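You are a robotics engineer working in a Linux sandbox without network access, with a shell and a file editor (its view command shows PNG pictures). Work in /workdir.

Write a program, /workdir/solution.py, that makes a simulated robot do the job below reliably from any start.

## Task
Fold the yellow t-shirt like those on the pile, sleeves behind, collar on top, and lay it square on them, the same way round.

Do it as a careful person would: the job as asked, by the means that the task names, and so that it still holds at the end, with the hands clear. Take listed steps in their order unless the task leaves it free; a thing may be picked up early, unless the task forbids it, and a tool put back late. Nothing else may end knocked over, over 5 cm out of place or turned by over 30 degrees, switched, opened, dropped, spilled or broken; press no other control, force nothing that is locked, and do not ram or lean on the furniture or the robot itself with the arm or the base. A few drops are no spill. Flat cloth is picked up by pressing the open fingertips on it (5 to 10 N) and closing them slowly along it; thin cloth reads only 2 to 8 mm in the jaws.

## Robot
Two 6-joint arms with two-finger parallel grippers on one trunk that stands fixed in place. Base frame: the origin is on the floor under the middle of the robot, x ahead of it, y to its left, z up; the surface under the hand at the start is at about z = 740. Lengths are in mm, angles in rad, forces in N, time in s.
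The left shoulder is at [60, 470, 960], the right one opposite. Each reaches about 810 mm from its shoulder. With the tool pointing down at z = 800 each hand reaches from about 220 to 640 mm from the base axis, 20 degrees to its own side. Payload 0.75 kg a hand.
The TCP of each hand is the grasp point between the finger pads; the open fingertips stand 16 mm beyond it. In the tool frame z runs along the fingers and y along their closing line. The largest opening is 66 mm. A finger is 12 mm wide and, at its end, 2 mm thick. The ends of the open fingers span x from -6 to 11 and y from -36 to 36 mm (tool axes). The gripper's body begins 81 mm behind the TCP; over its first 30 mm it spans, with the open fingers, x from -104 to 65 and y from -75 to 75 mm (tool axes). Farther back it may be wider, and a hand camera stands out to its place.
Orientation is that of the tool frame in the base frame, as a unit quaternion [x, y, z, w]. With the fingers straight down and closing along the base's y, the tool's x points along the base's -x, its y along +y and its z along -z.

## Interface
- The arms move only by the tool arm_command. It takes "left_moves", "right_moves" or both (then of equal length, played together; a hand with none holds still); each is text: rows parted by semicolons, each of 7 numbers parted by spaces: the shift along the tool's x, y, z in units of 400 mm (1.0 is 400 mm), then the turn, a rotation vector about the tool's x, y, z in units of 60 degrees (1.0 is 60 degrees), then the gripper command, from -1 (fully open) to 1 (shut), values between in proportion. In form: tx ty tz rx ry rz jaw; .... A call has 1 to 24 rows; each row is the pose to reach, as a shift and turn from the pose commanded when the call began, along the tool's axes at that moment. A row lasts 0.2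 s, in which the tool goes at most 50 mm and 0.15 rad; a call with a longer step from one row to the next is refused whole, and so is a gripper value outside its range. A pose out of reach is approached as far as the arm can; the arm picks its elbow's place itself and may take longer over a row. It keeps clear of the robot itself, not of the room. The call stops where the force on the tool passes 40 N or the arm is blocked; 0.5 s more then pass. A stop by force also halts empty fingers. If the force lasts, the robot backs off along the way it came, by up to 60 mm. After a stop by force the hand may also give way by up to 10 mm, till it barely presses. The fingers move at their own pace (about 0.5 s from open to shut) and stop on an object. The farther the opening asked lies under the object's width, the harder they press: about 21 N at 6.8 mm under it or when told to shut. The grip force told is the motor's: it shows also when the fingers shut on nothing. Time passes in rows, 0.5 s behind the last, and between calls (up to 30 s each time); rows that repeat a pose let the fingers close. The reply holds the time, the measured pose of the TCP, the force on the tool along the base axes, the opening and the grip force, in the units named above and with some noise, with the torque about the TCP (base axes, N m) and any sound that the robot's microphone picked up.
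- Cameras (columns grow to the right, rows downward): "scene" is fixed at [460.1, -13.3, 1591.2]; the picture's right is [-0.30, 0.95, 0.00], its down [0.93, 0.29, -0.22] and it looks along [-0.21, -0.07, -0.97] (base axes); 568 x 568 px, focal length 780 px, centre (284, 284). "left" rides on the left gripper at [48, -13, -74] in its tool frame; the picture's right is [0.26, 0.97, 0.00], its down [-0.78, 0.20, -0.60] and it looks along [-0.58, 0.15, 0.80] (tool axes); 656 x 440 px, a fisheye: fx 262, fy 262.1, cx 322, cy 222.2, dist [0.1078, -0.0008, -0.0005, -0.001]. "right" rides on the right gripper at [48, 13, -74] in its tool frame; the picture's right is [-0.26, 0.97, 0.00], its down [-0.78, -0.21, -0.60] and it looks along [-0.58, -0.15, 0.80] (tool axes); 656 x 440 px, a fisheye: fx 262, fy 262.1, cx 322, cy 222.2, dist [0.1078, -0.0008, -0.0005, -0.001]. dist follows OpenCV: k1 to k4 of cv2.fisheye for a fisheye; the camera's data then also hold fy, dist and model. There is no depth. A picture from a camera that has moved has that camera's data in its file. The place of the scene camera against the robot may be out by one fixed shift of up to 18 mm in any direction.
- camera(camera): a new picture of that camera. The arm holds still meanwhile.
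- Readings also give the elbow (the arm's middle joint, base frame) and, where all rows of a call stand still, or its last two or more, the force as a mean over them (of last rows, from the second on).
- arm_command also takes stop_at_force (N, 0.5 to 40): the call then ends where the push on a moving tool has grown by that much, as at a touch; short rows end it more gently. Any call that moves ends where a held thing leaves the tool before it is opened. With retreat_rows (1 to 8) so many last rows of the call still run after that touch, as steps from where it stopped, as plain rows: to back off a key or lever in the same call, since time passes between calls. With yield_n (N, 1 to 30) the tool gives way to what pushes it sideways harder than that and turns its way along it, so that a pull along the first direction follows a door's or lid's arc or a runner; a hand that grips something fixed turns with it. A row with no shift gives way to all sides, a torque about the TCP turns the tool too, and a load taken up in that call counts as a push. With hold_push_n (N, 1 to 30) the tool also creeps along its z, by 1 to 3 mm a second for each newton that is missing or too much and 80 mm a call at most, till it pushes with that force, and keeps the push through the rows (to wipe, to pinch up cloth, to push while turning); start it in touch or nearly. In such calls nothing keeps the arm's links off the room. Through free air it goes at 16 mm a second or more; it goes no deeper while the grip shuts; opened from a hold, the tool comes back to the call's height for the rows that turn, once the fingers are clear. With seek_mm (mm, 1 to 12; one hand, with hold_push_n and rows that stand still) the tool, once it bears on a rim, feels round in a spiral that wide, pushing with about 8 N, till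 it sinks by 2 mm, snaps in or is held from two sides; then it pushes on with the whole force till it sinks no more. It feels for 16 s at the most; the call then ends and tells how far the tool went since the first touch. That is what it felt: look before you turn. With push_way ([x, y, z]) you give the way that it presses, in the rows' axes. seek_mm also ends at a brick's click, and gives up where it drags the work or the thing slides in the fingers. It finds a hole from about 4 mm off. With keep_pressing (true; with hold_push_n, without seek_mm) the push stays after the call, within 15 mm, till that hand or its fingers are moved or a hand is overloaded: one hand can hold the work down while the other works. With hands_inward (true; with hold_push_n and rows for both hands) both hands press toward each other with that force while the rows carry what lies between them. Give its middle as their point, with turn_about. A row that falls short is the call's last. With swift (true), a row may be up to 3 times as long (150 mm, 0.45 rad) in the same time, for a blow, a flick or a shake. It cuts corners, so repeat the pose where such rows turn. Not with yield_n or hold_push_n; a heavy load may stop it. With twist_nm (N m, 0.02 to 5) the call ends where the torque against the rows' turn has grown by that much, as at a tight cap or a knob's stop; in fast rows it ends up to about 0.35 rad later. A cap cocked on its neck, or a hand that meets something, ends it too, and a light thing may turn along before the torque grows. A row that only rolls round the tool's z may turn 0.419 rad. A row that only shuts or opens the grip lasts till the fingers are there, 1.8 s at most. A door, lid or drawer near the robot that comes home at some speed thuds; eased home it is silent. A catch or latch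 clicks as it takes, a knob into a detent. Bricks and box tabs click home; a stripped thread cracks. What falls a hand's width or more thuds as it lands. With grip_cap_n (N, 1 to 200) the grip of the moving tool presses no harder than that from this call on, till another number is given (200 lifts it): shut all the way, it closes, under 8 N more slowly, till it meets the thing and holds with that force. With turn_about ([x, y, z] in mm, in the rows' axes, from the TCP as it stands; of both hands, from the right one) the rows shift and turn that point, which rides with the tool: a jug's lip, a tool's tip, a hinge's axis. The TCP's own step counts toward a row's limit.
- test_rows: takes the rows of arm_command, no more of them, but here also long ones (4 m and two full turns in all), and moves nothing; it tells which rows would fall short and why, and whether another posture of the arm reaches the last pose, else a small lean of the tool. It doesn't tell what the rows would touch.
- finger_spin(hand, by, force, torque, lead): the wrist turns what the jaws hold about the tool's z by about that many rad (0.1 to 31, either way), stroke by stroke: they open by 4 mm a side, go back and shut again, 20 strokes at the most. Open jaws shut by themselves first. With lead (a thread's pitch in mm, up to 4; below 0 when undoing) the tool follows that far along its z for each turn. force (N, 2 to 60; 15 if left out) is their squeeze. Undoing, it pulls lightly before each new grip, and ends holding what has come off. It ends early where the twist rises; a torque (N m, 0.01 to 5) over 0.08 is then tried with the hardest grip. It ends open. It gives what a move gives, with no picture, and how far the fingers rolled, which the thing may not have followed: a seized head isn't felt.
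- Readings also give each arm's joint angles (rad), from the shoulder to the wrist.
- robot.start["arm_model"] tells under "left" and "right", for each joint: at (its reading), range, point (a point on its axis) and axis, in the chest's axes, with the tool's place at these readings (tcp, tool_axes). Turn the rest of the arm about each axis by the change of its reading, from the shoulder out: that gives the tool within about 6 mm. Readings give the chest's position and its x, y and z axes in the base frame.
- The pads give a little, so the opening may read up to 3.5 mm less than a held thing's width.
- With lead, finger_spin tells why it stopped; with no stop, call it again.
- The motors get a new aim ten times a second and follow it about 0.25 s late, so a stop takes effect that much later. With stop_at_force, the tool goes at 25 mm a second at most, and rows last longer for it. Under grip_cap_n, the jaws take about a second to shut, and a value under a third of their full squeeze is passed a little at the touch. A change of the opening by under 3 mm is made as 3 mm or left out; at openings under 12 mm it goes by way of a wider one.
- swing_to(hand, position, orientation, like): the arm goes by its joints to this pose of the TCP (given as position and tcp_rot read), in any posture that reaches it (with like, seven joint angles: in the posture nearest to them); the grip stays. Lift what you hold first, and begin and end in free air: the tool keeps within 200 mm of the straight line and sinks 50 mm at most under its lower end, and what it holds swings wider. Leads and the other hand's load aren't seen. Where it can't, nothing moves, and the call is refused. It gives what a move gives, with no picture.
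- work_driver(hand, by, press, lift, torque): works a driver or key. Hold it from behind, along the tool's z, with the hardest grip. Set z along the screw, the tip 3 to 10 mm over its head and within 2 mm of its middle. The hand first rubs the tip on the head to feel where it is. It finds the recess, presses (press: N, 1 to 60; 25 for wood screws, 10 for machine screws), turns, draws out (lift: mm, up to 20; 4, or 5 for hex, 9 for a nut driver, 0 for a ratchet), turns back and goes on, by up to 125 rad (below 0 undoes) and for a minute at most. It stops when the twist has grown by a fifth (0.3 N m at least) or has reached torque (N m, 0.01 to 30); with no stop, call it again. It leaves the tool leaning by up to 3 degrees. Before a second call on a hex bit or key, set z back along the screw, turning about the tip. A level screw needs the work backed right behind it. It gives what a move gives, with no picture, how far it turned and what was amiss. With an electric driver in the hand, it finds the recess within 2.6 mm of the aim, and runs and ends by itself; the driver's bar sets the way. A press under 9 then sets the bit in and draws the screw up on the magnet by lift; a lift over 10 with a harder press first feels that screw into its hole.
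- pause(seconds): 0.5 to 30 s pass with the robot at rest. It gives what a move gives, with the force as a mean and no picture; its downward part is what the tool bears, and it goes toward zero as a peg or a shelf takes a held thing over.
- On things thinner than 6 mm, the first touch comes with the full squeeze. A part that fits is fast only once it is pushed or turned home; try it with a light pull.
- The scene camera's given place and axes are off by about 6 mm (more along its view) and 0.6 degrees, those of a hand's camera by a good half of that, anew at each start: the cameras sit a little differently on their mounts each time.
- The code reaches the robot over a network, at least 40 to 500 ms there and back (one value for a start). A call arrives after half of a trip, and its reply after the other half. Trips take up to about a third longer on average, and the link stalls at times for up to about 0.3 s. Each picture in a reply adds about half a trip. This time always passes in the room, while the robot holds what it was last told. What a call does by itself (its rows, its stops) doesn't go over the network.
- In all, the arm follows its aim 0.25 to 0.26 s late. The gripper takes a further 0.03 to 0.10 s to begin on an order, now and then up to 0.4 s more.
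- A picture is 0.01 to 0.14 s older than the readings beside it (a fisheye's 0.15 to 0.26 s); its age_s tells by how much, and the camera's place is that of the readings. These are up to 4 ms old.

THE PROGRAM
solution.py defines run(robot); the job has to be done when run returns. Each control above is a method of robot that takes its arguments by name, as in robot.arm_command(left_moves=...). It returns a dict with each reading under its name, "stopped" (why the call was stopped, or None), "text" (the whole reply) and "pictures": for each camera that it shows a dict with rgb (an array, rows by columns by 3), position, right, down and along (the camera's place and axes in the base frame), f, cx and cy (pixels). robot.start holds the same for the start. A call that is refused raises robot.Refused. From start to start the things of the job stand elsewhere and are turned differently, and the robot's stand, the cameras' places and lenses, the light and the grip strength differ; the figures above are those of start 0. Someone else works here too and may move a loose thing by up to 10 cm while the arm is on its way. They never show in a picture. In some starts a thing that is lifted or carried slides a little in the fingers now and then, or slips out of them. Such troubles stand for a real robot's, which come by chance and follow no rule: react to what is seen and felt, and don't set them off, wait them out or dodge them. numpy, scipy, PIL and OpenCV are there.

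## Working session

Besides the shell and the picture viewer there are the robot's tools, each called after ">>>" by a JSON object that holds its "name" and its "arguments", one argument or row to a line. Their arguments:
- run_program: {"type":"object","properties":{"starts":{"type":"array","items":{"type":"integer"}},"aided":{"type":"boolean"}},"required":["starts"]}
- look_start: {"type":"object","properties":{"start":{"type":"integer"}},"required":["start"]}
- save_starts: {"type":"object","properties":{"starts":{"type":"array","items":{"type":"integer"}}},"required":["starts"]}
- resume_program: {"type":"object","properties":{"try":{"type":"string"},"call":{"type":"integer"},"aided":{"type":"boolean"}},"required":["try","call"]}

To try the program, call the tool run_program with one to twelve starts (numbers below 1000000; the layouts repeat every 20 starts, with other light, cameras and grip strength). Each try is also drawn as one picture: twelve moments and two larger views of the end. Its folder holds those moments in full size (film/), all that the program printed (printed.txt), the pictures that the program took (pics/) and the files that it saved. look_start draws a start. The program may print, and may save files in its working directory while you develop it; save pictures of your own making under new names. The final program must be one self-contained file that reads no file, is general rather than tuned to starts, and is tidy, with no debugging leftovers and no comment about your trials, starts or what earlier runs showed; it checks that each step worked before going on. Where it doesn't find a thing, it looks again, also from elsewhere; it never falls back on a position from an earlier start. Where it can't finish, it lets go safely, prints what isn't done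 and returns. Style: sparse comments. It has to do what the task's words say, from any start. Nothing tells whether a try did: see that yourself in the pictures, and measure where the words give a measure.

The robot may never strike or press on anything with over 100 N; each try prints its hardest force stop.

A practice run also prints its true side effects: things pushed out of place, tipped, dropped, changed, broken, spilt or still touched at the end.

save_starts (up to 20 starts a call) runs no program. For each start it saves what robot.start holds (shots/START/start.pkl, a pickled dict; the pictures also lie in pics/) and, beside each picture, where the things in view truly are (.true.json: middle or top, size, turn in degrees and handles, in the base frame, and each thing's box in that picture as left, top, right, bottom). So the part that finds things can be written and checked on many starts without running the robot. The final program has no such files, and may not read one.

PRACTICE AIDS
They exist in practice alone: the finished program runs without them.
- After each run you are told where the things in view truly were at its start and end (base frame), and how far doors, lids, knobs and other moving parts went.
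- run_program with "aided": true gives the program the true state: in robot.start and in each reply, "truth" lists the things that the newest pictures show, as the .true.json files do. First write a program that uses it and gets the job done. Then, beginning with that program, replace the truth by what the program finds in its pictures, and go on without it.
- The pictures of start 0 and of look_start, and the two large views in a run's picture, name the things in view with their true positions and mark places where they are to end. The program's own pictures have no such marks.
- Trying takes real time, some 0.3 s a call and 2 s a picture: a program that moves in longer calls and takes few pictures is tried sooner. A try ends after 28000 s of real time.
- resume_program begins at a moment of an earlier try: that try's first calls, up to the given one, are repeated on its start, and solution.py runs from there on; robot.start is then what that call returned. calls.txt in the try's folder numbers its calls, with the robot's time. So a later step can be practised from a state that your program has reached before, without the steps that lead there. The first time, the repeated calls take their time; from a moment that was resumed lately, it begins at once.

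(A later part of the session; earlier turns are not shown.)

```bash
cd /workdir && cat src/h_job.py
```

```text
# ---------------------------------------------------------------- the job

HEM_CORNER, SEAM, SLEEVE = vec(171.0, 0.0), vec(150.0, 398.0), vec(208.0, 357.0)
SLEEVE_LAY = vec(272, -90), 91, -1, 463, 360
RING_TO_FOLD = 82.0
PATIENCE = 2400.0


class Sight:
    """The cloth on a level, as a survey shows it."""

    def __init__(self, views, z, mask, printed):
        self.views, self.z, self.mask, self.printed = views, z, mask, printed & mask

    def neck(self, toward):
        """The ring's pose, the collar's middle and the shading about them, if both show whole; else None."""
        ring, share = find_ring(self.printed, toward)
        if share < 0.88:
            log(f'   ring share {share:.2f}')  #dev
            return None
        shade = shading(self.views, ring, self.z)
        collar, contrast = find_collar(shade)
        log(f'   ring {ring.middle.round()} {ring.angle:.0f} share {share:.2f} collar {collar.round()} {contrast:.3f}')  #dev
        sleeve_on_front(shade)  #dev
        return (ring, ring.place(*collar), shade) if contrast > 0.02 else None

    def along(self, pose, asides):
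        return np.array([extent(self.mask, pose.place(0, aside), pose.angle) for aside in asides]).T

    def across(self, pose, aheads):
        return np.array([extent(self.mask, pose.place(ahead, 0), pose.angle + 90) for ahead in aheads]).T


class Shirt:
    """The shirt, taken as lying flat but for one fold."""

    def __init__(self, sight):
        self.mask, self.field, self.area = sight.mask, Field(sight.mask, CORNER, CELL), sight.mask.sum() * CELL ** 2
        self.lie, self.misfit = fit_lie(sight.mask, sight.printed)
        self.face_up = (sight.printed & (norm(GRID - self.lie.place(PRINT)) < 80)).sum() > 50
        self.far = 1.0 if self.lie.place(vec(100, 230))[0] > self.lie.place(vec(-100, 230))[0] else -1.0
        self.collar = bearing(self.lie.place(vec(0, 330)) - self.lie.place(vec(0, 130)))
        mark(self.lie.place(OUTLINE))  #dev
        log('   lie', self.lie.numbers.round(), f'misfit {self.misfit:.3f} up {self.face_up} collar {self.collar:.0f}')  #dev

    def bare(self, own):
        """Whether no other part of the shirt lies on or under this point of it."""
        main, flap = SHIRT(self.lie.layers(self.lie.place(own)))
        return (flap if self.lie.depth(own) > 0 else main) > 12

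    def graspable(self, own):
        return self.bare(own) or abs(self.lie.depth(own)) < 50

    def for_hand(self, h, spot, most):
        spot = drawn_in(h, spot, most)
        return spot if spot is not None and self.field(spot) < -4 else None

    def hem_corner(self, side):
        """Where the left hand can take a corner of the hem, or None."""
        spot = self.lie.place(HEM_CORNER * (side, 1))
        pts = GRID[self.mask & (norm(GRID - spot) < 55)]
        if len(pts) == 0 or not self.graspable(HEM_CORNER * (side, 1)):
            return None
        return self.for_hand('left', inside(self.mask, pts[np.argmax(pts @ unit(spot - self.lie.place(vec(110 * side, 70))))], 17.0), 18)

    def top_edge(self, own, most):
        """Where the right hand can take a point of the shoulder or the sleeve, or None."""
        spot, pts = locate(self.lie, self.field, own, 190.0 if abs(own[0]) < 171 else 110.0), GRID[self.field.d < -12]
        return self.for_hand('right', pts[np.argmin(norm(pts - spot))], most) if self.graspable(own) else None

    def side_to_hold(self, near_first):
        """Spots on one side of the shirt, at the hem for the left hand and at the top for the right, and whether that is on the sleeve.

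        Turned face up by its shoulder seam, the shirt would get the sleeve on its front; so then it is held by the sleeve.
        """
        holds = [(self.far, SEAM, 42), (-self.far, SEAM, 42)][::-1 if near_first else 1]
        if self.area > 120e3 and not self.face_up and self.bare(SLEEVE * (self.far, 1)):
            holds.insert(0, (self.far, SLEEVE, 30))
        for side, own, most in holds if self.misfit < 0.35 else []:
            left, right = self.hem_corner(side), self.top_edge(own * (side, 1), most)
            if left is not None and right is not None and norm(left - right) > 170 and 15 < bearing(left - right) < 165:
                return {'left': (left, bearing(left - right)), 'right': (right, bearing(left - right))}, own is SLEEVE
        return None, False

    def free_corner(self):
        """A corner for the left hand: of the hem, or else the one that stands out most from the cloth's length. None in a heap."""
        corners = [self.hem_corner(side) for side in (1, -1) if self.misfit < 0.15]
        if self.area > 60e3:
            tips = rim(self.mask, 6.0)
            a, b = tips[list(np.unravel_index(np.argmax(norm(tips - tips[:, None])), (len(tips),) * 2))]
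            apex = tips[np.argmax(np.abs((tips - a) @ polar(bearing(b - a) + 90)))]
            corners.append(self.for_hand('left', inside(self.mask, apex, 15.0), 18))
        return next((corner for corner in corners if corner is not None), None)


def within(values, low, high):
    return np.all((values > np.asarray(low)) & (values < np.asarray(high)))


def clear_front(sight):
    """The ring and the collar of a shirt that lies face up, its collar to the right and no sleeve on its front; else None."""
    neck = sight.neck(-90.0)
    return neck[:2] if neck and (sight.across(neck[0], [22])[0] < -174 or not sleeve_on_front(neck[2])) else None


def middle_line(sight, ring, collar):
    """Where to pinch the line that halves the shirt, if it lies open."""
    line = Pose(ring.place(-RING_TO_FOLD, 0), ring.angle + wrap(bearing(collar - ring.middle) - ring.angle) / 2)
    (near, near_sleeve), (far, far_sleeve) = sight.across(line, (0, 105))
    hem, top = sight.along(line, (-110, 0, 110))
    log(f'   flat? {line.angle:.0f} across {near:.0f} {far:.0f} sleeves {near_sleeve:.0f} {far_sleeve:.0f} hem {hem.round()} top {top.round()}')  #dev
    if not (abs(line.angle + 90) < 25 and within(vec(-near, far), 125, 200) and near_sleeve < -125 and far_sleeve > 160
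            and within(-hem, 205, 265) and within(top, 185, 245)):
        return None
    left, right = drawn_in('left', line.place(0, min(far, 175) - 24), 12), line.place(0, max(near, -175) + 24)
    if left is None or not pinchable('right', right):
        return None
    return {'left': (left, line.angle + 90), 'right': (right, aim(line.angle + 90, -10))}


def packet_fault(views, pile):
    """By how many mm the shirt on the pile misses what is asked of it; 0 if it is neat."""
    z = PILE_TOP + 32
    neck = Sight(views, z, *from_above(views, z)).neck(pile.angle)
    outline = [pile.own(GRID[part]) for part in blobs(from_above(views, PILE_TOP + 14)[0]) if norm(GRID[part] - pile.middle).min() < 50]
    if neck is None or not outline:
        return 99.0
    ring, collar = pile.own(neck[0].middle), pile.own(neck[1])
    log(f'   packet: ring {ring.round()} {wrap(neck[0].angle - pile.angle):.0f} collar {collar.round()} box {outline[0].min(0).round()} {outline[0].max(0).round()}')  #dev
    return max(*over(np.abs(ring - (-34, -3)), (20, 15)), *over(np.abs(collar - (98, -3)), (20, 18)),
               over(abs(wrap(neck[0].angle - pile.angle)), 14), *over(np.abs(outline[0]).max(0), PILE_HALF + 11))


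def in_the_way(pile):
    return over(pile.corners()[..., 1].max(0), -215) + 0.1 * np.abs(pile.angle + 30)


def out_of_reach(pile):
    """How far the pile lies from where both hands get to its right side."""
    corner = pile.place(-98, -80)
    return over(norm(corner - shoulder('left')[:2]), 670) + over(270, corner[..., 0]) + 0.5 * over(pile.middle[..., 0], 420) + over(np.abs(pile.angle + 45), 12)


class Job(Table):
    def __init__(self, robot):
        super().__init__(robot)
        self.layings, self.neat = 0, False

    def look(self, z=TABLE + 4):
        """The shirt on the table."""
        for right, left in ((-130, 300), (-350, 450), (-30, 200)):
            views = self.survey(right, left)
            self.follow_pile(views)
            mask, printed = from_above(views, z, self.pile.solid())
            parts = blobs(mask, 5000)
            if parts:
                tag = 'trail' if self.facing else 'half' if z > TABLE + 5 else 'open'  #dev
                record(self, tag, views, parts[0], z)  #dev
                say(self, f'look {len(RECORDS) - 1} {tag} area {parts[0].sum() * 9e-3:.0f}')  #dev
                return Sight(views, z, parts[0], printed)
        raise Trouble('the shirt is not to be seen')

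    def out_of_time(self):
        return self.now['clock'] > PATIENCE

    # ------------------------------------------------------------ opening the shirt out

    def take_anywhere(self, mask):
        """Pinch the rim of a heap with the left hand, or else with the right one; returns the hand."""
        for h in HANDS:
            spot = outermost(h, mask, rim(mask), GRID[mask].mean(0), 24.0)
            if spot is not None:
                self.pinch({h: (spot, None)}, 50.0)
                return h
        raise Trouble('the shirt is out of reach')

    def stretch(self, shirt):
        """Hang the shirt from a corner, take its lowest point too and lay it down stretched between them."""
        corner = shirt.free_corner()
        if corner is not None:
            self.pinch({'left': (corner, None)})
        elif self.take_anywhere(shirt.mask) == 'right':
            return self.let_go()
        for attempt in range(3):
            self.trail()
            mask = self.look().mask
            hand, tips = self.tip('left')[:2], rim(mask, 4.0)
            tips = tips[tips[:, 1] < tips[:, 1].min() + 120]
            spots = {h: outermost(h, mask, tips, hand, 13.0) for h in HANDS}
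            one_layer = corner is not None and self.width('left') < 3.6
            log('   trail', round(norm(tips - hand).max()), spots, one_layer)  #dev
            if spots['right'] is not None and (attempt == 2 or one_layer and norm(spots['right'] - hand) > norm(tips - hand).max() - 50):
                self.pinch({'right': (spots['right'], None)})
                return self.lay(vec(650, -140), 98, 1, 330)
            self.must({'left': (vec(470, 505, TABLE + 70),)})
            self.release(['left'], 45.0)
            if attempt < 2:
                corner = spots['left']
                self.pinch({'left': (corner, None)})

    def open_out(self):
        """Work on the shirt until it lies ready for folding; returns where to pinch it."""
        sides, again = 0, False
        while not self.out_of_time():
            self.slide_pile(in_the_way)
            sight = self.look()
            front = clear_front(sight)
            line = front and middle_line(sight, *front)
            if line:
                return line
            stop_if_late(self)  #dev
            shirt, again = Shirt(sight), bool(front) and not again
            spots, by_sleeve = shirt.side_to_hold(again)
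            if spots is None or sides == 5:
                sides = 0
                self.stretch(shirt)
                continue
            sides += 1
            self.pinch(spots)
            if by_sleeve:
                self.lay(*SLEEVE_LAY)
            else:
                self.lay(vec(272, -105), 87, -1, 415, 402)
        raise Trouble('the shirt does not open out')

    # ------------------------------------------------------------ folding

    def halve(self, line):
        """Lift the shirt by its middle line and drape it on the table, the hem's half under the collar's."""
        self.pinch(line)
        span, turn = self.span() + 14, 45 - bearing(self.tip('left') - self.tip('right'))
        fold = Pose(vec(288, 160), -45.0)

        def pose(ahead, up, less=0):
            return {h: (at(fold.place(ahead, (h == 'left') * (span - less)), TABLE + up), Rot.from_euler('z', turn, degrees=True) * self.wish[h][1]) for h in HANDS}

        self.together([{h: (self.wish[h][0] + 70 * UP,) for h in HANDS}, pose(150, 275), pose(302, 290), pose(302, 250),
                       pose(52, 30), pose(12, 14), pose(0, 10, 14)], step=40, rest=1)
        say(self, 'halved')  #dev
        self.check_hold()
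        self.release(HANDS)

    def measure_half(self):
        """The halved shirt's outline, its middle with the bearing of its collar, and its length."""
        sight = self.look(TABLE + 8)
        neck = sight.neck(-45.0)
        if neck is None:
            raise Trouble('the halved shirt does not show its collar and print')
        axis = Pose(neck[0].middle, bearing(neck[1] - neck[0].middle))
        (back, front), (near, far) = sight.along(axis, (-95, 0, 95)), sight.across(axis, (-50, 20, 95))
        log(f'   half? {axis.angle:.0f} back {back.round()} front {front.round()} near {near.round()} far {far.round()}')  #dev
        if not (within(-back, 62, 102) and within(front, 120, 178) and within(-near, 122, 290) and within(far, 130, 290) and abs(axis.angle + 45) < 25):
            raise Trouble('the shirt is not halved evenly')
        back, front = back.mean(), front[1]
        return sight.mask, Pose(axis.place((back + front) / 2, 0), axis.angle), front - back

    def fold_sides(self, half, length):
        """Hang the halved shirt from its right side's fold line and lay it on the pile so that both sides come under it."""
        line = {'left': (22 - length / 2, -97.0), 'right': (182 - length / 2, -106.0)}
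        r = {'left': aim(0, 25), 'right': aim(180, 22)}
        self.pinch({h: (half.place(*line[h]), Rot.from_euler('z', half.angle, degrees=True) * r[h]) for h in HANDS}, 50.0)
        ahead = {h: half.own(self.tip(h)[:2])[0] - 5 * SIDE[h] for h in HANDS}

        def over_pile(aside, up):
            return {h: (at(self.pile.place(ahead[h], aside), PILE_TOP + up), Rot.from_euler('z', self.pile.angle, degrees=True) * r[h]) for h in HANDS}

        self.together([{h: (at(self.wish[h][0][:2] + aside * polar(half.angle + 90), z),) for h in HANDS} for aside, z in ((20, TABLE + 80), (120, PILE_TOP + 330))]
                      + [over_pile(-69, 365)], rest=3)
        say(self, f'hang {np.round([over_pile(-69, 365)[h][0] for h in HANDS]).tolist()}')  #dev
        self.check_hold()
        self.loaded = True
        self.together([over_pile(141, 155)], step=35, rest=1)
        say(self, f'turn {np.round([over_pile(141, 155)[h][0] for h in HANDS]).tolist()}')  #dev
        self.together([over_pile(*p) for p in ((92, 163), (28, 125), (-50, 48), (-86, 24))], step=30, rest=1)
        say(self, f'laid {np.round([over_pile(-86, 24)[h][0] for h in HANDS]).tolist()}')  #dev
        self.release(HANDS)
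        self.layings += 1

    def check_packet(self, slack):
        """Look at the shirt on the pile; each further laying is judged a little more mildly."""
        pile = self.pile
        fault = packet_fault(self.see_pile(pile), pile)
        log(f'   FAULT {fault:.0f}')  #dev
        self.neat = fault < slack + 2 * self.layings
        if not self.neat:
            raise Trouble('the shirt does not lie neatly on the pile')

    def take_off(self):
        """Lift a badly laid shirt off the pile and put it down beside it."""
        beside = blobs(from_above(self.survey(), TABLE + 4, self.pile.solid())[0], 9000)
        if beside:
            self.take_anywhere(beside[0])
        else:
            spot = self.pile.place(-40, 20)
            self.pinch({'left' if pinchable('left', spot) else 'right': (spot, None)}, 50.0, PILE_TOP + 14)
        self.let_go()
        self.loaded = False
        self.see_pile(self.pile)

    def fold_onto_pile(self):
        if not self.neat:
            if self.loaded:
                stop_if_late(self, -100)  #dev
                self.take_off()
            self.halve(self.open_out())
            mask = self.measure_half()[0]
            self.see_pile(self.pile)
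            self.slide_pile(out_of_reach, mask)
            self.fold_sides(*self.measure_half()[1:])
            self.check_packet(0)
        self.return_pile()
        self.check_packet(8)

    def manage(self, step, tries):
        """Run a step; after trouble, let go and begin it again. Returns whether it worked."""
        for _ in range(tries):
            try:
                step()
                return True
            except (Trouble, self.robot.Refused) as trouble:
                print('Trouble:', trouble)
                log('TROUBLE', trouble)  #dev
                self.let_go()
                if str(trouble) == 'late':  #dev
                    break  #dev
            if self.out_of_time():
                break
        return False


def run(robot):
    job = Job(robot)
    if not (job.manage(job.calibrate, 2) and job.manage(job.find_pile, 2)):
        print('Not done: the pile was not found, so the shirt is not folded.')
    elif job.manage(job.fold_onto_pile, 20):
        print('Done: the shirt lies folded on the pile.')
    else:
        print('Not done: the shirt does not lie neatly folded on the pile.')
        if not job.manage(job.return_pile, 3):
            print('Not done: the pile is not back in its place.')
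```

```bash
cd /workdir && cat src/f_hands.py
```

```text
# ---------------------------------------------------------------- handling cloth

SIGHTS = [((380, 330, 1215), 90, 20), ((300, 380, 1235), 70, 15), ((430, 300, 1135), 90, 15), ((450, 430, 1035), 90, 0), ((450, 430, 1035), 0, 0),
          ((350, 250, 920), 0, 0), ((550, 200, 920), 30, 20), ((450, 200, 985), 30, 10), ((300, 200, 1135), 30, 10), ((260, 300, 1235), 0, 10)]
CHEST = 255.0


def pinchable(h, xy):
    return xy[0] > CHEST and grip_pose(h, at(xy, TABLE)) is not None


def outermost(h, mask, tips, origin, by):
    """A point this far inside the cloth from the tip farthest from origin that the hand can pinch, or None."""
    spots = (inside(mask, tip, by) for tip in tips[np.argsort(-norm(tips - origin))])
    return next((spot for spot in spots if pinchable(h, spot)), None)


def drawn_in(h, spot, most):
    """The spot, or the nearest one toward the hand's shoulder that it can pinch, or None."""
    spots = (spot - back * polar(heading(h, spot)) for back in np.arange(0.0, most + 1, 6.0))
    return next((spot for spot in spots if pinchable(h, spot)), None)


def within_reach(h, tip):
    p = tip - TIP * at(polar(heading(h, tip)), 0.0)
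    return tip[0] >= CHEST - 25 and norm(leaned(h, p, aim(heading(h, tip)))[0] - p) < 1.0


class Hands(Arms):
    def __init__(self, robot):
        super().__init__(robot)
        self.facing = {}

    def calibrate(self):
        views = []
        for (x, y, z), yaw, tilt in SIGHTS:
            self.must({h: (vec(x, y * SIDE[h], z), aim(-yaw * SIDE[h], tilt), SHUT) for h in HANDS}, rest=1)
            views += [self.view(h) for h in HANDS]
        self.error, self.edges, miss = calibrate(views)
        log('edges', self.edges.round(), np.degrees(np.percentile(miss, [50, 90])).round(2), len(miss))  #dev

    def survey(self, right=-130.0, left=300.0):
        """Pictures of the table from the free hands, which stand at these y."""
        y, views = {'left': left, 'right': right}, []
        hands = [h for h in HANDS if h not in self.facing]
        for x, z, tilt in (({'left': 270, 'right': 250}, {'left': 1190, 'right': 1150}, -3), (dict.fromkeys(HANDS, 270), dict.fromkeys(HANDS, 1235), 22)):
            self.must({h: (vec(x[h], y[h], z[h]), aim(0, tilt), SHUT) for h in hands}, step=49, rest=1)
            views += [self.view(h) for h in hands]
        return views

    def rise(self, h):
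        """Lift a hand that was left low down."""
        x, y, z = self.wish[h][0]
        if z < TABLE + 120:
            self.must({h: (vec(max(x, CHEST), y, TABLE + 150),)})

    def together(self, way, **options):
        self.must({h: [point[h] for point in way] for h in way[0]}, **options)

    def pinch(self, spots, opening=34.0, level=TABLE):
        """spots: for each hand a place and the bearing that the pinched ridge should have (or None, or an orientation)."""
        ways, tips, give, jaw = {}, {}, {}, jaw_for(opening)
        mark(*[xy for xy, _ in spots.values() if xy is not None])  #dev
        for h, (xy, facing) in spots.items():
            r = facing if xy is None or isinstance(facing, Rot) else grip_pose(h, at(xy, level), facing)
            if r is None:
                raise Trouble('a place on the cloth is out of reach')
            # The soft joints give more, and let the tips creep outward, the farther the arm reaches.
            give[h] = (norm(xy - shoulder(h)[:2]) / 500) ** 1.4
            tips[h] = at(xy - 8 * polar(heading(h, xy)), level)
            ways[h] = [(tips[h] + 130 * UP, r, jaw), (tips[h] + 30 * UP,)]
        for h in HANDS:
            if h not in spots and h not in self.facing:
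                ways[h] = [(vec(280, 440 * SIDE[h], 1190), aim(0, 10)), ()]
        self.must(ways)
        self.facing.update({h: bearing(self.wish[h][1].apply((0, 1, 0))) - 90 for h in spots})
        hands = list(spots)
        for more in (0.0, 4.0):
            self.must({h: [(tips[h] + up * UP, None, jaw) for up in (16, 5, -4 * give[h], -8 * give[h], -11 * give[h])] for h in hands}, rest=1)
            say(self, 'down')  #dev
            deeper = {h: np.clip((16 - self.now[h + '_contact_force'][2]) * give[h], 0.0, 14.0) + more for h in hands}
            self.must({h: [(self.wish[h][0] + (dz - deeper[h]) * UP, None, jaw + (SHUT - jaw) * share)
                           for dz, share in ((deeper[h] / 2, 0), (0, 0), (-1.5, 0), (-3, 0.35), (-1.5, 0.7), (0, 1), (1.5, 1), (3, 1))] for h in hands})
            say(self, 'pinched')  #dev
            hands = [h for h in hands if self.width(h) < 1.7]
            if more or not hands:
                break
            self.must({h: [(tips[h] + up * UP, None, jaw_for(14)) for up in (0, 0, 30)] + [(None, None, jaw)] for h in hands})
        self.check_hold()

    def check_hold(self):
        if not all(self.holds(h) for h in self.facing):
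            raise Trouble('the fingers hold nothing')

    def release(self, hands, opening=24.0):
        self.must({h: [(self.wish[h][0] + dz * UP, None, jaw_for(opening)) for dz in (0, 2, 40, 130)] for h in hands})
        for h in hands:
            self.facing.pop(h, None)

    def let_go(self):
        """Put down whatever is held, in the middle of the table, and bring both hands to rest."""
        keeper = next((h for h in self.facing if self.holds(h)), None)
        for h in sorted(HANDS, key=lambda h: h == keeper):
            if h == keeper:
                high, low = vec(420, 80, 1290), vec(420, 80 + 60 * SIDE[h], TABLE + 90)
                self.go({h: [(at(self.wish[h][0], 1100), aim(-45 * SIDE[h], 10)), (high,), (low,)]})
            x, y, z = self.wish[h][0]
            self.go({h: [(None, None, jaw_for(45 if h == keeper else 24)), (), (vec(x, y, max(z + 40, TABLE + 220)),)]})
            self.rest(h, vec(300, 400 * SIDE[h], 1150), aim(0, 10))
        self.facing = {}

    def span(self):
        return norm(self.tip('left') - self.tip('right'))

    def trail(self):
        """Let the cloth hang free from the left hand, then draw it out over the table to the left."""
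        top = vec(335, -100, 1325)
        self.facing['left'] = -45.0
        self.must({'left': [((self.wish['left'][0] + top) / 2 + 80 * UP, aim(-45, 10)), (top,)]}, rest=2)
        say(self, 'hangs')  #dev
        self.check_hold()
        self.must({'left': [(vec(405, 185, 1195),), (vec(445, 355, 1030),), (vec(470, 495, 930),)]})
        self.check_hold()

    def lay(self, end, angle, toward, depth, span=None):
        """Hang the cloth between both hands and draw it flat toward the robot (-1) or away from it (1).

        The right hand ends at end, the left one at the bearing angle from it. Without span, the hands part till the cloth is taut.
        """
        turn = wrap(angle - bearing(self.tip('left') - self.tip('right')))
        r = {h: aim(np.clip(wrap(self.facing[h] + turn + 45 * SIDE[h]), -100, 100) - 45 * SIDE[h]) for h in HANDS}

        def place(h, back, up, span):
            return at(end - back * toward * polar(angle - 90) + (h == 'left') * span * polar(angle), TABLE + up)

        def pair(back, up, span):
            return {h: (place(h, min(back, room[h], min(room.values()) + 60), up, span), r[h]) for h in HANDS}

        slack, top, full = min(self.span(), span or 520.0), depth + 35, depth + 50
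        room = {h: next((back for back in np.arange(full, 200, -5.0) if within_reach(h, place(h, back, top, span or 560.0))), 200.0) for h in HANDS}
        hang = pair(full, top, slack)
        self.together([{h: (self.wish[h][0] + 70 * UP,) for h in HANDS},
                       {h: (at((self.wish[h][0] + hang[h][0]) / 2, TABLE + 0.85 * depth), r[h]) for h in HANDS}, hang])
        if span is None:
            span, pull = slack, 0.0
            while span < 560 and pull < 13:
                span += 30
                self.must(pair(full, top, span))
                pull = (self.lag('left') - self.lag('right'))[:2] @ polar(angle)
                log('   span', round(span), 'lag', round(pull), self.width('left'), self.width('right'))  #dev
            span -= 1.5 * max(pull, 0.0)
        low = min(top, room['right'] + 5)
        down = [pair(full, top, span)] * 3 + [pair(full, low, span), pair(full - 110, low - 110, span)]
        # A flap that stays up in the first hanging is left lying by the second lift.
        first = down + [pair(100, 85, span)] * 2 + down[:2:-1] if toward < 0 else []
        self.together(first + down + [pair(40, 24, span), pair(12, 12, span), pair(0, 8, span - 18)])
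        say(self, f'laid {span:.0f} room {list(room.values())}')  #dev
        self.check_hold()
        self.release(HANDS)
```

```bash
cd /workdir && cat src/e_shape.py src/d_map.py src/g_pile.py
```

```text
# ---------------------------------------------------------------- the shirt's shape

# Half of the outline in the shirt's own axes: across from the middle, up from the hem.
HALF = np.array([(0, 0), (171, 0), (171, 265), (204, 259), (265, 331), (201, 381), (154, 412), (70, 448), (54, 464), (25, 456), (0, 454)], float)
MIDDLE, PRINT = vec(0.0, 230.0), vec(0.0, 318.0)


def along(polygon, step):
    """Evenly spaced points round a closed polygon."""
    ring = np.vstack([polygon, polygon[:1]])
    run = np.r_[0.0, np.cumsum(norm(np.diff(ring, axis=0)))]
    return np.stack([np.interp(np.arange(0.0, run[-1], step), run, ring[:, k]) for k in (0, 1)], 1)


class Field:
    """Signed distance from a mask's rim, negative inside."""

    def __init__(self, mask, corner, cell):
        out, inside = ndimage.distance_transform_edt(~mask), ndimage.distance_transform_edt(mask)
        self.d = ndimage.gaussian_filter(np.where(mask, 0.5 - inside, out - 0.5) * cell, 0.7)
        self.corner, self.cell = corner, cell

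    def __call__(self, pts):
        cells = (pts.reshape(-1, 2) - self.corner).T / self.cell
        return ndimage.map_coordinates(self.d, cells, order=1, mode='nearest').reshape(pts.shape[:-1])


POLYGON = np.vstack([HALF, HALF[-2:0:-1] * (-1, 1)])
OUTLINE = along(POLYGON, 12.0)
SHIRT = Field(cv2.fillPoly(np.zeros((700, 700), np.uint8), [np.int32((POLYGON[:, ::-1] + (470, 700)) * 4)], 1, shift=3) > 0, vec(-700, -470), 2.0)


def rim(mask, step=10.0):
    contour = max(cv2.findContours(mask.astype(np.uint8), cv2.RETR_EXTERNAL, cv2.CHAIN_APPROX_NONE)[0], key=len)
    return along(CORNER + CELL * contour[:, 0, ::-1], step)


class Lie:
    """The shirt lying flat but for one straight fold.

    The fold runs at the angle slant in the shirt's own axes, offset from its middle. On the table it runs
    through origin at the bearing angle, with all the cloth to its left.
    """

    def __init__(self, slant, offset, angle, *origin):
        self.numbers = vec(slant, offset, angle, *origin)
        self.own, self.axes, self.offset, self.origin = frame(slant), frame(angle), offset, vec(*origin)

    def depth(self, own):
        """How far own points lie from the fold; negative on the flap."""
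        return (own - MIDDLE) @ self.own[1] + self.offset

    def place(self, own):
        return self.origin + np.stack([(own - MIDDLE) @ self.own[0], np.abs(self.depth(own))], -1) @ self.axes

    def layers(self, pts):
        """The own points that lie at these table points: of the main part, and of the flap."""
        u, w = np.moveaxis((pts - self.origin) @ self.axes.T, -1, 0)
        return np.array([MIDDLE + np.stack([u, side * w - self.offset], -1) @ self.own for side in (1, -1)])

    def distance(self, pts):
        return np.maximum(SHIRT(self.layers(pts)).min(0), (self.origin - pts) @ self.axes[1])

    def off_print(self, pts):
        return np.abs(off_ring(*(self.layers(pts) - PRINT).T[::-1])).min(-1)


def fit_lie(mask, printed):
    """The lie that best explains a mask and the print on it, and the share of the area that it leaves unexplained."""
    field, edge, stripe = Field(mask, CORNER, CELL), rim(mask), GRID[printed][::8]
    strip = np.dstack(np.meshgrid(np.arange(-340.0, 341, 12), np.arange(6.0, 580, 12))).reshape(-1, 2)
    if not LIES:
        for slant in np.arange(0.0, 360.0, 6.0):
            for offset in np.arange(0.0, 12 - ((POLYGON - MIDDLE) @ polar(slant + 90)).min(), 12.0):
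                shift = strip[Lie(slant, offset, 0, 0, 0).distance(strip) < 0, 0].mean()
                lie = Lie(slant, offset, 0, -shift, 0)
                LIES.append((slant, offset, shift, lie.distance(strip) < 0, lie.place(PRINT)))
    shapes, prints = (np.float32([lie[k] for lie in LIES]) for k in (3, 4))
    hull = cv2.approxPolyDP(cv2.convexHull(np.float32(edge)), 12.0, True)[:, 0].astype(float)
    sides, centre, guesses = np.roll(hull, -1, 0) - hull, GRID[mask].mean(0), []
    for k in np.argsort(-norm(sides))[:3]:
        axes = frame(bearing(sides[k]))
        origin = centre + (np.percentile((edge - centre) @ axes[1], 4)) * axes[1]
        wrong = np.abs(shapes - np.float32(field(origin + strip @ axes) < 0)).sum(1)
        if len(stripe):
            wrong += over(norm(origin + prints @ axes - stripe.mean(0)), 35)
        guesses += [(wrong[i], vec(*LIES[i][:2], bearing(sides[k]), *(origin - LIES[i][2] * axes[0]))) for i in np.argsort(wrong)[:25]]
    starts = []
    for _, x in sorted(guesses, key=lambda g: g[0]):
        if len(starts) < 8 and all(abs(wrap(x[0] - s[0])) > 13 or abs(wrap(x[2] - s[2])) > 13 or abs(x[1] - s[1]) > 40 for s in starts):
            starts.append(x)

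    def misses(x):
        lie = Lie(*x)
        return np.r_[lie.distance(edge), np.maximum(field(lie.place(OUTLINE)), 0.0), lie.off_print(stripe)]

    fits = [Lie(*optimize.least_squares(misses, x, loss='soft_l1', f_scale=5.0, x_scale=(1, 4, 1, 4, 4), max_nfev=25).x) for x in starts]
    wrong = [((lie.distance(GRID[::2, ::2]) < 0) != mask[::2, ::2]).sum() / mask[::2, ::2].sum() for lie in fits]
    best = np.argmin([share + over(lie.off_print(stripe), 15).sum() / (500 * len(stripe) + 1) for share, lie in zip(wrong, fits)])
    return fits[best], wrong[best]


def locate(lie, field, own, radius=190.0):
    """Where a point of the shirt lies, by the outline near it."""
    side = 1.0 if lie.depth(own) >= 0 else -1.0
    spot, pts = lie.place(own), lie.place(OUTLINE)
    near = (norm(OUTLINE - own) < radius) & (lie.depth(OUTLINE) * side > 10) & (lie.distance(pts) > -4)
    if near.sum() < 6:
        return spot
    arms, weight = pts[near] - spot, 1.2 - norm(OUTLINE[near] - own) / radius

    def misses(x):
        return np.r_[field(spot + x[:2] + arms @ frame(x[2])) * weight, x * (0.08, 0.08, 0.3)]

    return spot + optimize.least_squares(misses, np.zeros(3), loss='soft_l1', f_scale=3.0, max_nfev=25).x[:2]


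LIES = []


# ---------------------------------------------------------------- the table from above

CELL = 3.0
CORNER = vec(120.0, -780.0)
GRID = CORNER + CELL * np.dstack(np.indices((285, 520)))
RING = 24.5


def disc(radius):
    n = int(radius / CELL)
    return (norm(np.dstack(np.indices((2 * n + 1,) * 2)) - n) <= n + 0.3).astype(np.uint8)


def morph(mask, operation, radius):
    return cv2.morphologyEx(mask.astype(np.uint8), operation, disc(radius)) > 0


def blobs(mask, least=2000.0):
    labels, _ = ndimage.label(mask, np.ones((3, 3)))
    areas = np.bincount(labels[mask], minlength=1) * CELL ** 2
    return [labels == k for k in np.argsort(-areas) if areas[k] > least]


def one_from_above(view, z, hidden=None):
    """What a view shows of the level z: the places that it covers, cloth, and the white stripe of the print's ring.

    hidden: the corners of a thing to leave out.
    """
    shown = view.shown.copy()
    if hidden is not None:
        cv2.fillConvexPoly(shown, cv2.convexHull(np.int32(view.pixel(hidden))), 0)
    px = np.float32(view.pixel(np.dstack([GRID, np.full(GRID.shape[:2], z)])))
    plain, shown, blue = (cv2.remap(np.float32(m), px, None, cv2.INTER_LINEAR) for m in (view.cloth, shown, view.rgb[..., 2]))
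    plain, shown = plain > 0.5, shown > 0.5
    blue = np.where(shown, blue, 255) + 10
    thin = (blue > 1.7 * cv2.morphologyEx(blue, cv2.MORPH_OPEN, disc(13.0))) & shown & ~plain & morph(plain, cv2.MORPH_DILATE, 18.0)
    stripe = np.any([plain & False] + blobs(thin, 350.0), 0)
    return shown, ndimage.binary_fill_holes(morph(plain | morph(stripe, cv2.MORPH_DILATE, 7.0), cv2.MORPH_CLOSE, 9.0)), stripe


def from_above(views, z, hidden=None):
    """Where on the level z there is cloth in every view that shows the place, and where it bears the stripe."""
    shown, cloth, stripe = np.moveaxis([one_from_above(v, z, hidden) for v in views], 1, 0)
    mask = morph(ndimage.binary_fill_holes((shown & cloth).any(0) & ~(shown & ~cloth).any(0)), cv2.MORPH_OPEN, 3.0)
    return mask, mask & (2 * stripe.sum(0) >= np.maximum(shown.sum(0), 1))


def off_ring(ahead, aside):
    return np.hypot(over(np.abs(aside), RING), ahead) - RING


def find_ring(printed, toward):
    """The pose of the print's ring, with the bearing nearest toward, and the share of the ring that shows in place."""
    pts = GRID[printed]
    if len(pts) < 80:
        return None, 0.0

    def misses(x):
        return off_ring(*Pose(x[:2], x[2]).own(pts).T)

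    fits = [optimize.least_squares(misses, vec(*pts.mean(0), toward + turn), loss='soft_l1', f_scale=3.0) for turn in (-60, 0, 60)]
    x = min(fits, key=lambda fit: fit.cost).x
    ring, out = Pose(x[:2], toward + wrap(x[2] - toward, 180.0)), polar(np.arange(5.0, 360.0, 10.0))
    line = RING * np.vstack([out + np.sign(out) * (0, 1), [(v, u) for v in (-1, 1) for u in np.linspace(-1, 1, 12)]])
    return ring, (norm(ring.own(pts)[:, None] - line).min(0) < 4.5).mean()


def rectangle(mask):
    """Middle, bearing of the long side, length and width of the least rectangle round a mask."""
    middle, (a, b), angle = cv2.minAreaRect(np.float32(GRID[mask]))
    return vec(*middle), angle + 90.0 * (a < b), max(a, b), min(a, b)


def extent(mask, p, angle, half=9.0):
    """How far a mask reaches back and forth from p along a bearing."""
    pts = (GRID[mask] - p) @ frame(angle).T
    run = pts[np.abs(pts[:, 1]) < half, 0]
    return (run.min() - CELL / 2, run.max() + CELL / 2) if len(run) else (0.0, 0.0)


def inside(mask, tip, by):
    """A point a little way into the cloth from a tip of it."""
    pts = GRID[mask]
    return tip + by * unit(pts[norm(pts - tip) < 40].mean(0) - tip)


def shading(views, ring, z):
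    """How much lighter or darker the plain cloth is than close by, as a function of places (ahead, aside) about the ring."""
    corner = vec(-80.0, -140.0)
    spots = ring.place(*np.moveaxis(corner + 2.0 * np.dstack(np.indices((140, 141))), -1, 0))
    total, weights = 0.0, 1e-9
    for v in views:
        px = np.float32(v.pixel(np.dstack([spots, np.full(spots.shape[:2], z)])))
        grey, cloth = (cv2.remap(np.float32(m), px, None, cv2.INTER_LINEAR) for m in (np.log(v.rgb[..., :2].mean(2) + 5), v.shown & v.cloth))
        cloth = cv2.erode(np.float32(cloth > 0.99), np.ones((3, 3)))
        weight = cloth * (500 / norm(v.at - at(spots[90, 70], z))) ** 6
        total += weight * (grey - cv2.GaussianBlur(grey * cloth, (0, 0), 9) / (cv2.GaussianBlur(cloth, (0, 0), 9) + 1e-6))
        weights += weight
    shade = ndimage.gaussian_filter(np.clip(total / weights, -0.05, 0.05), 1.0)
    return lambda pts: sample(shade, (pts - corner)[..., ::-1] / 2)


def find_collar(shade):
    """The middle of the collar's top, from the darker U of its ribbing beyond the ring, and the U's contrast."""
    ahead, aside, turn, width = (a.reshape(-1, 1) for a in np.meshgrid(np.arange(66.0, 100, 2), np.arange(-26.0, 27, 2), np.arange(-21.0, 22, 3), (0.85, 1.0)))
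    apex, u = Pose(np.stack([ahead, aside], -1), turn), np.linspace(-52.0, 52.0, 21)

    def along_band(out):
        slope = 0.032 * u
        return shade(apex.place(0.016 * u * u - out / np.hypot(1, slope), u * width + out * slope / np.hypot(1, slope))).mean(1)

    contrast = 0.7 * along_band(12.0) + 0.3 * along_band(-13.0) - (along_band(3.0) + along_band(-3.0)) / 2 - 2e-5 * (turn[:, 0] - aside[:, 0] / 2) ** 2
    best = np.argmax(contrast)
    return apex.place(60.0, 0.0)[best, 0], contrast[best]


def sleeve_on_front(shade):
    """Whether the edge of a sleeve runs from the right shoulder down toward the ring."""
    ahead, slope, u = np.meshgrid(np.arange(40.0, 112, 2), np.arange(0.2, 0.95, 0.1), np.arange(-32.0, 33, 4), indexing='ij')
    lines = shade(np.stack([ahead + slope * u, -85 - u], -1)).mean(2)
    log(f'   edge {np.abs(lines[5:] - lines[:-5]).max():.3f}')  #dev
    return np.abs(lines[5:] - lines[:-5]).max() > 0.045


# ---------------------------------------------------------------- the pile

PILE_HALF = vec(122.0, 107.0)
PILE_TOP = TABLE + 41
SQUARE = vec((1, 1), (1, -1), (-1, -1), (-1, 1))


class Pile(Pose):
    """Its middle and the bearing of its collar. Its sides are numbered by the quarter turns from that to their inward normal."""

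    def corners(self, margin=0.0):
        return np.array([self.place(*corner) for corner in SQUARE * (PILE_HALF + margin)])

    def solid(self):
        return np.array([at(corner, z) for corner in self.corners(14.0) for z in (TABLE, PILE_TOP + 4)])

    def beside(self, side, offset, gap):
        return Pose(self.place(8.0, 0.0), self.angle + 90 * side).place(-PILE_HALF[side % 2] - gap, offset)

    def pushed(self, side, offset, slant, length):
        """Where a push on a side leaves the pile; it turns by how far the push passes its middle."""
        turn = -np.degrees((offset + PILE_HALF[side % 2] * slant) * length / 98.0 ** 2)
        chord = length * np.sinc(turn / 360)
        return Pile(Pose(self.middle, self.angle + 90 * side + turn / 2).place(chord, chord * slant), self.angle + turn)


def find_pile(views):
    mask, printed = from_above(views, PILE_TOP - 10)
    for part in blobs(mask, 30000):
        middle, angle, length, width = rectangle(part)
        if 208 < length < 250 and 190 < width < 235 and part.sum() * CELL ** 2 > 0.88 * length * width and (part & printed).sum() > 80:
            # The print lies toward the end away from the collar.
            collar = bearing(middle - GRID[part & printed].mean(0))
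            return fit_pile(mask, Pile(middle, collar + wrap(angle - collar, 90.0)))[0]
    return None


def fit_pile(mask, guess):
    """The pile near guess whose edges follow the mask's rim best, and the share of them that does."""
    field, edge = Field(mask, CORNER, CELL), along(SQUARE * (PILE_HALF - (9, 3)), 8.0)
    edge = edge[(np.abs(edge) < PILE_HALF - 30).any(1)]

    def misses(x):
        return field(x[:2] + edge @ frame(x[2]))

    fits = [optimize.least_squares(misses, vec(*guess.place(*shift), guess.angle + turn), loss='cauchy', f_scale=5.0, x_scale=(2, 2, 1))
            for shift in (vec(0, 0), *(30 * SQUARE)) for turn in (-15, 0, 15)]
    best = min(fits, key=lambda fit: fit.cost)
    return Pile(best.x[:2], guess.angle + wrap(best.x[2] - guess.angle, 90.0)), (np.abs(best.fun) < 12).mean()


def push_cost(pile, push, edges, shirt):
    """What speaks against a push, in mm. shirt: gives the distance from the shirt."""
    side, offset, slant, length = push
    cost = 14 + 0.03 * length + 20 * slant ** 2 + 0.3 * over(np.abs(offset + 115 * slant), 50)
    for share in (0.0, 0.5, 1.0):
        lies = pile.pushed(side, offset, slant, share * length)
        tips = lies.beside(side, offset, 6 if share == 0.5 else 32)
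        arm, (x, y) = tips - shoulder('right')[:2], lies.middle.T
        reach = 590 + 45 * over((arm * polar(lies.angle + 90 * side)).sum(-1) / norm(arm), 0)
        cost += 3 * (over(norm(arm), reach) + over(210, norm(arm)) + over(CHEST, tips[:, 0]) + over(45, shirt(tips)))
        if share:
            cost += 3 * (over(max(edges[0] + 125, 385), x) + over(x, 505) + over(edges[3] + 125, y))
            cost += sum(over(20, shirt(lies.place(*p))) for p in along(SQUARE * PILE_HALF, 76.34))
    return np.where(length > 0, cost, 0.0)


def plan_push(pile, wrong, edges, shirt, rng):
    """The first of up to three pushes after which the pile lies least wrong, by a random search."""
    n = 12000
    low, high = vec(-55, -0.35, -200)[:, None], vec(55, 0.35, 380)[:, None]
    sides, numbers = rng.integers(4, size=(3, n)), rng.uniform(low, high, (3, 3, n))
    for spread in (0.2, 0.15, 0.1, 0.07, 0.04, 0.02, 0.01):
        lies, cost, lengths = pile, 0.0, np.maximum(numbers[:, 2], vec(15, 0, 0)[:, None])
        pushes = [(sides[k], *numbers[k, :2], lengths[k]) for k in range(3)]
        for push in pushes:
            cost = cost + push_cost(lies, push, edges, shirt)
            lies = lies.pushed(*push)
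        cost += wrong(lies) + over(40, lengths[0]) * lengths[1:].any(0)
        best = np.argsort(cost)[:n // 30]
        sides, numbers = (np.tile(a[..., best], 30) for a in (sides, numbers))
        numbers[..., len(best):] += spread * (high - low) * rng.normal(size=(3, 3, n - len(best)))
        numbers = np.clip(numbers, low, high)
    log('   plan', [np.round([v[best[0]] for v in p], 2).tolist() for p in pushes if p[3][best[0]]], round(cost[best[0]]))  #dev
    return [values[best[0]] for values in pushes[0]]


def push_way(pile, side, offset, slant, length):
    """The way of the right hand's open fingertips for a push."""
    steps = [(0, 36, 150), (0, 32, 8), *((share, 6, 12) for share in np.linspace(0, 1, 7)), (1, 26, 16), (1, 34, 150)]
    lies = [pile.pushed(side, offset, slant, share * length) for share, _, _ in steps]
    points = [(at(lie.beside(side, offset, gap), TABLE + up), lie.angle + 90 * side) for lie, (_, gap, up) in zip(lies, steps)]
    back = abs(wrap(points[5][1] - heading('right', points[5][0]))) > 90
    for lean in (14, 8, 2, -4):
        way = [(p, aim(angle + 180, -lean) if back else aim(angle, lean), OPEN) for p, angle in points]
        if all(reaches('right', p - r.apply(TIP * UP), r.apply(UP)) and p[0] - 230 * r.apply(UP)[0] > 212 for p, r, _ in way[1:-1]):
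            break
    return way


class Table(Hands):
    """Keeps track of the pile, and slides it."""

    def __init__(self, robot):
        super().__init__(robot)
        self.pile = self.home = None
        self.pushed = self.loaded = False

    def find_pile(self):
        for y in (-300, -130, -480, 0):
            self.note_pile(find_pile(self.survey(y)))
            if self.pile:
                log('pile', self.pile.middle.round(), round(self.pile.angle))  #dev
                return
        raise Trouble('the pile is not to be seen')

    def note_pile(self, pile):
        """Until the robot has pushed it, the pile belongs wherever it is found."""
        self.pile = pile
        if not self.pushed:
            self.home = pile

    def follow_pile(self, views):
        pile = find_pile(views)
        if pile and 30 < norm(pile.middle - self.pile.middle) < 160:
            log('PILE MOVED', pile.middle.round(), round(pile.angle))  #dev
            self.note_pile(pile)

    def see_pile(self, expected):
        """Measure the pile from above it (with the shirt on it, the outline of both); returns the pictures."""
        for y in (min(expected.middle[1] - 30, -130), expected.middle[1] + 100):
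            views = self.survey(y)
            mask, _ = from_above(views, PILE_TOP + (10 if self.loaded else -10))
            pile, fit = fit_pile(mask, expected)
            record(self, 'pile', views, mask, PILE_TOP - 10 + 20 * self.loaded)  #dev
            mark(pile.corners())  #dev
            say(self, f'pile {pile.middle.round()} {pile.angle:.0f} fit {fit:.2f} expected {expected.middle.round()} {expected.angle:.0f}')  #dev
            say_pile(self)  #dev
            pile = pile if fit > 0.5 else find_pile(views)
            if pile:
                self.note_pile(pile)
                return views
        raise Trouble('the pile is not to be seen')

    def slide_pile(self, wrong, shirt=None):
        """Push the pile until wrong(pile), in mm, is small, keeping clear of the mask shirt."""
        gap = (lambda pts: 999.0) if shirt is None else Field(shirt, CORNER, CELL)
        for attempt in range(8):
            if wrong(self.pile) < 14 + attempt:
                return
            push = plan_push(self.pile, wrong, self.edges, gap, np.random.default_rng(attempt))
            way, expected, self.pushed = push_way(self.pile, *push), self.pile, True
            if self.go({'right': way[:2]}, step=49):
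                expected = self.pile.pushed(*push)
                self.go({'right': way[2:]}, step=28)
            self.rise('right')
            self.see_pile(expected)
        if wrong(self.pile) > 28:
            raise Trouble('the pile does not slide to its place')

    def return_pile(self):
        self.slide_pile(lambda pile: 0.7 * np.hypot(norm(pile.middle - self.home.middle), 1.2 * wrap(pile.angle - self.home.angle)))
```

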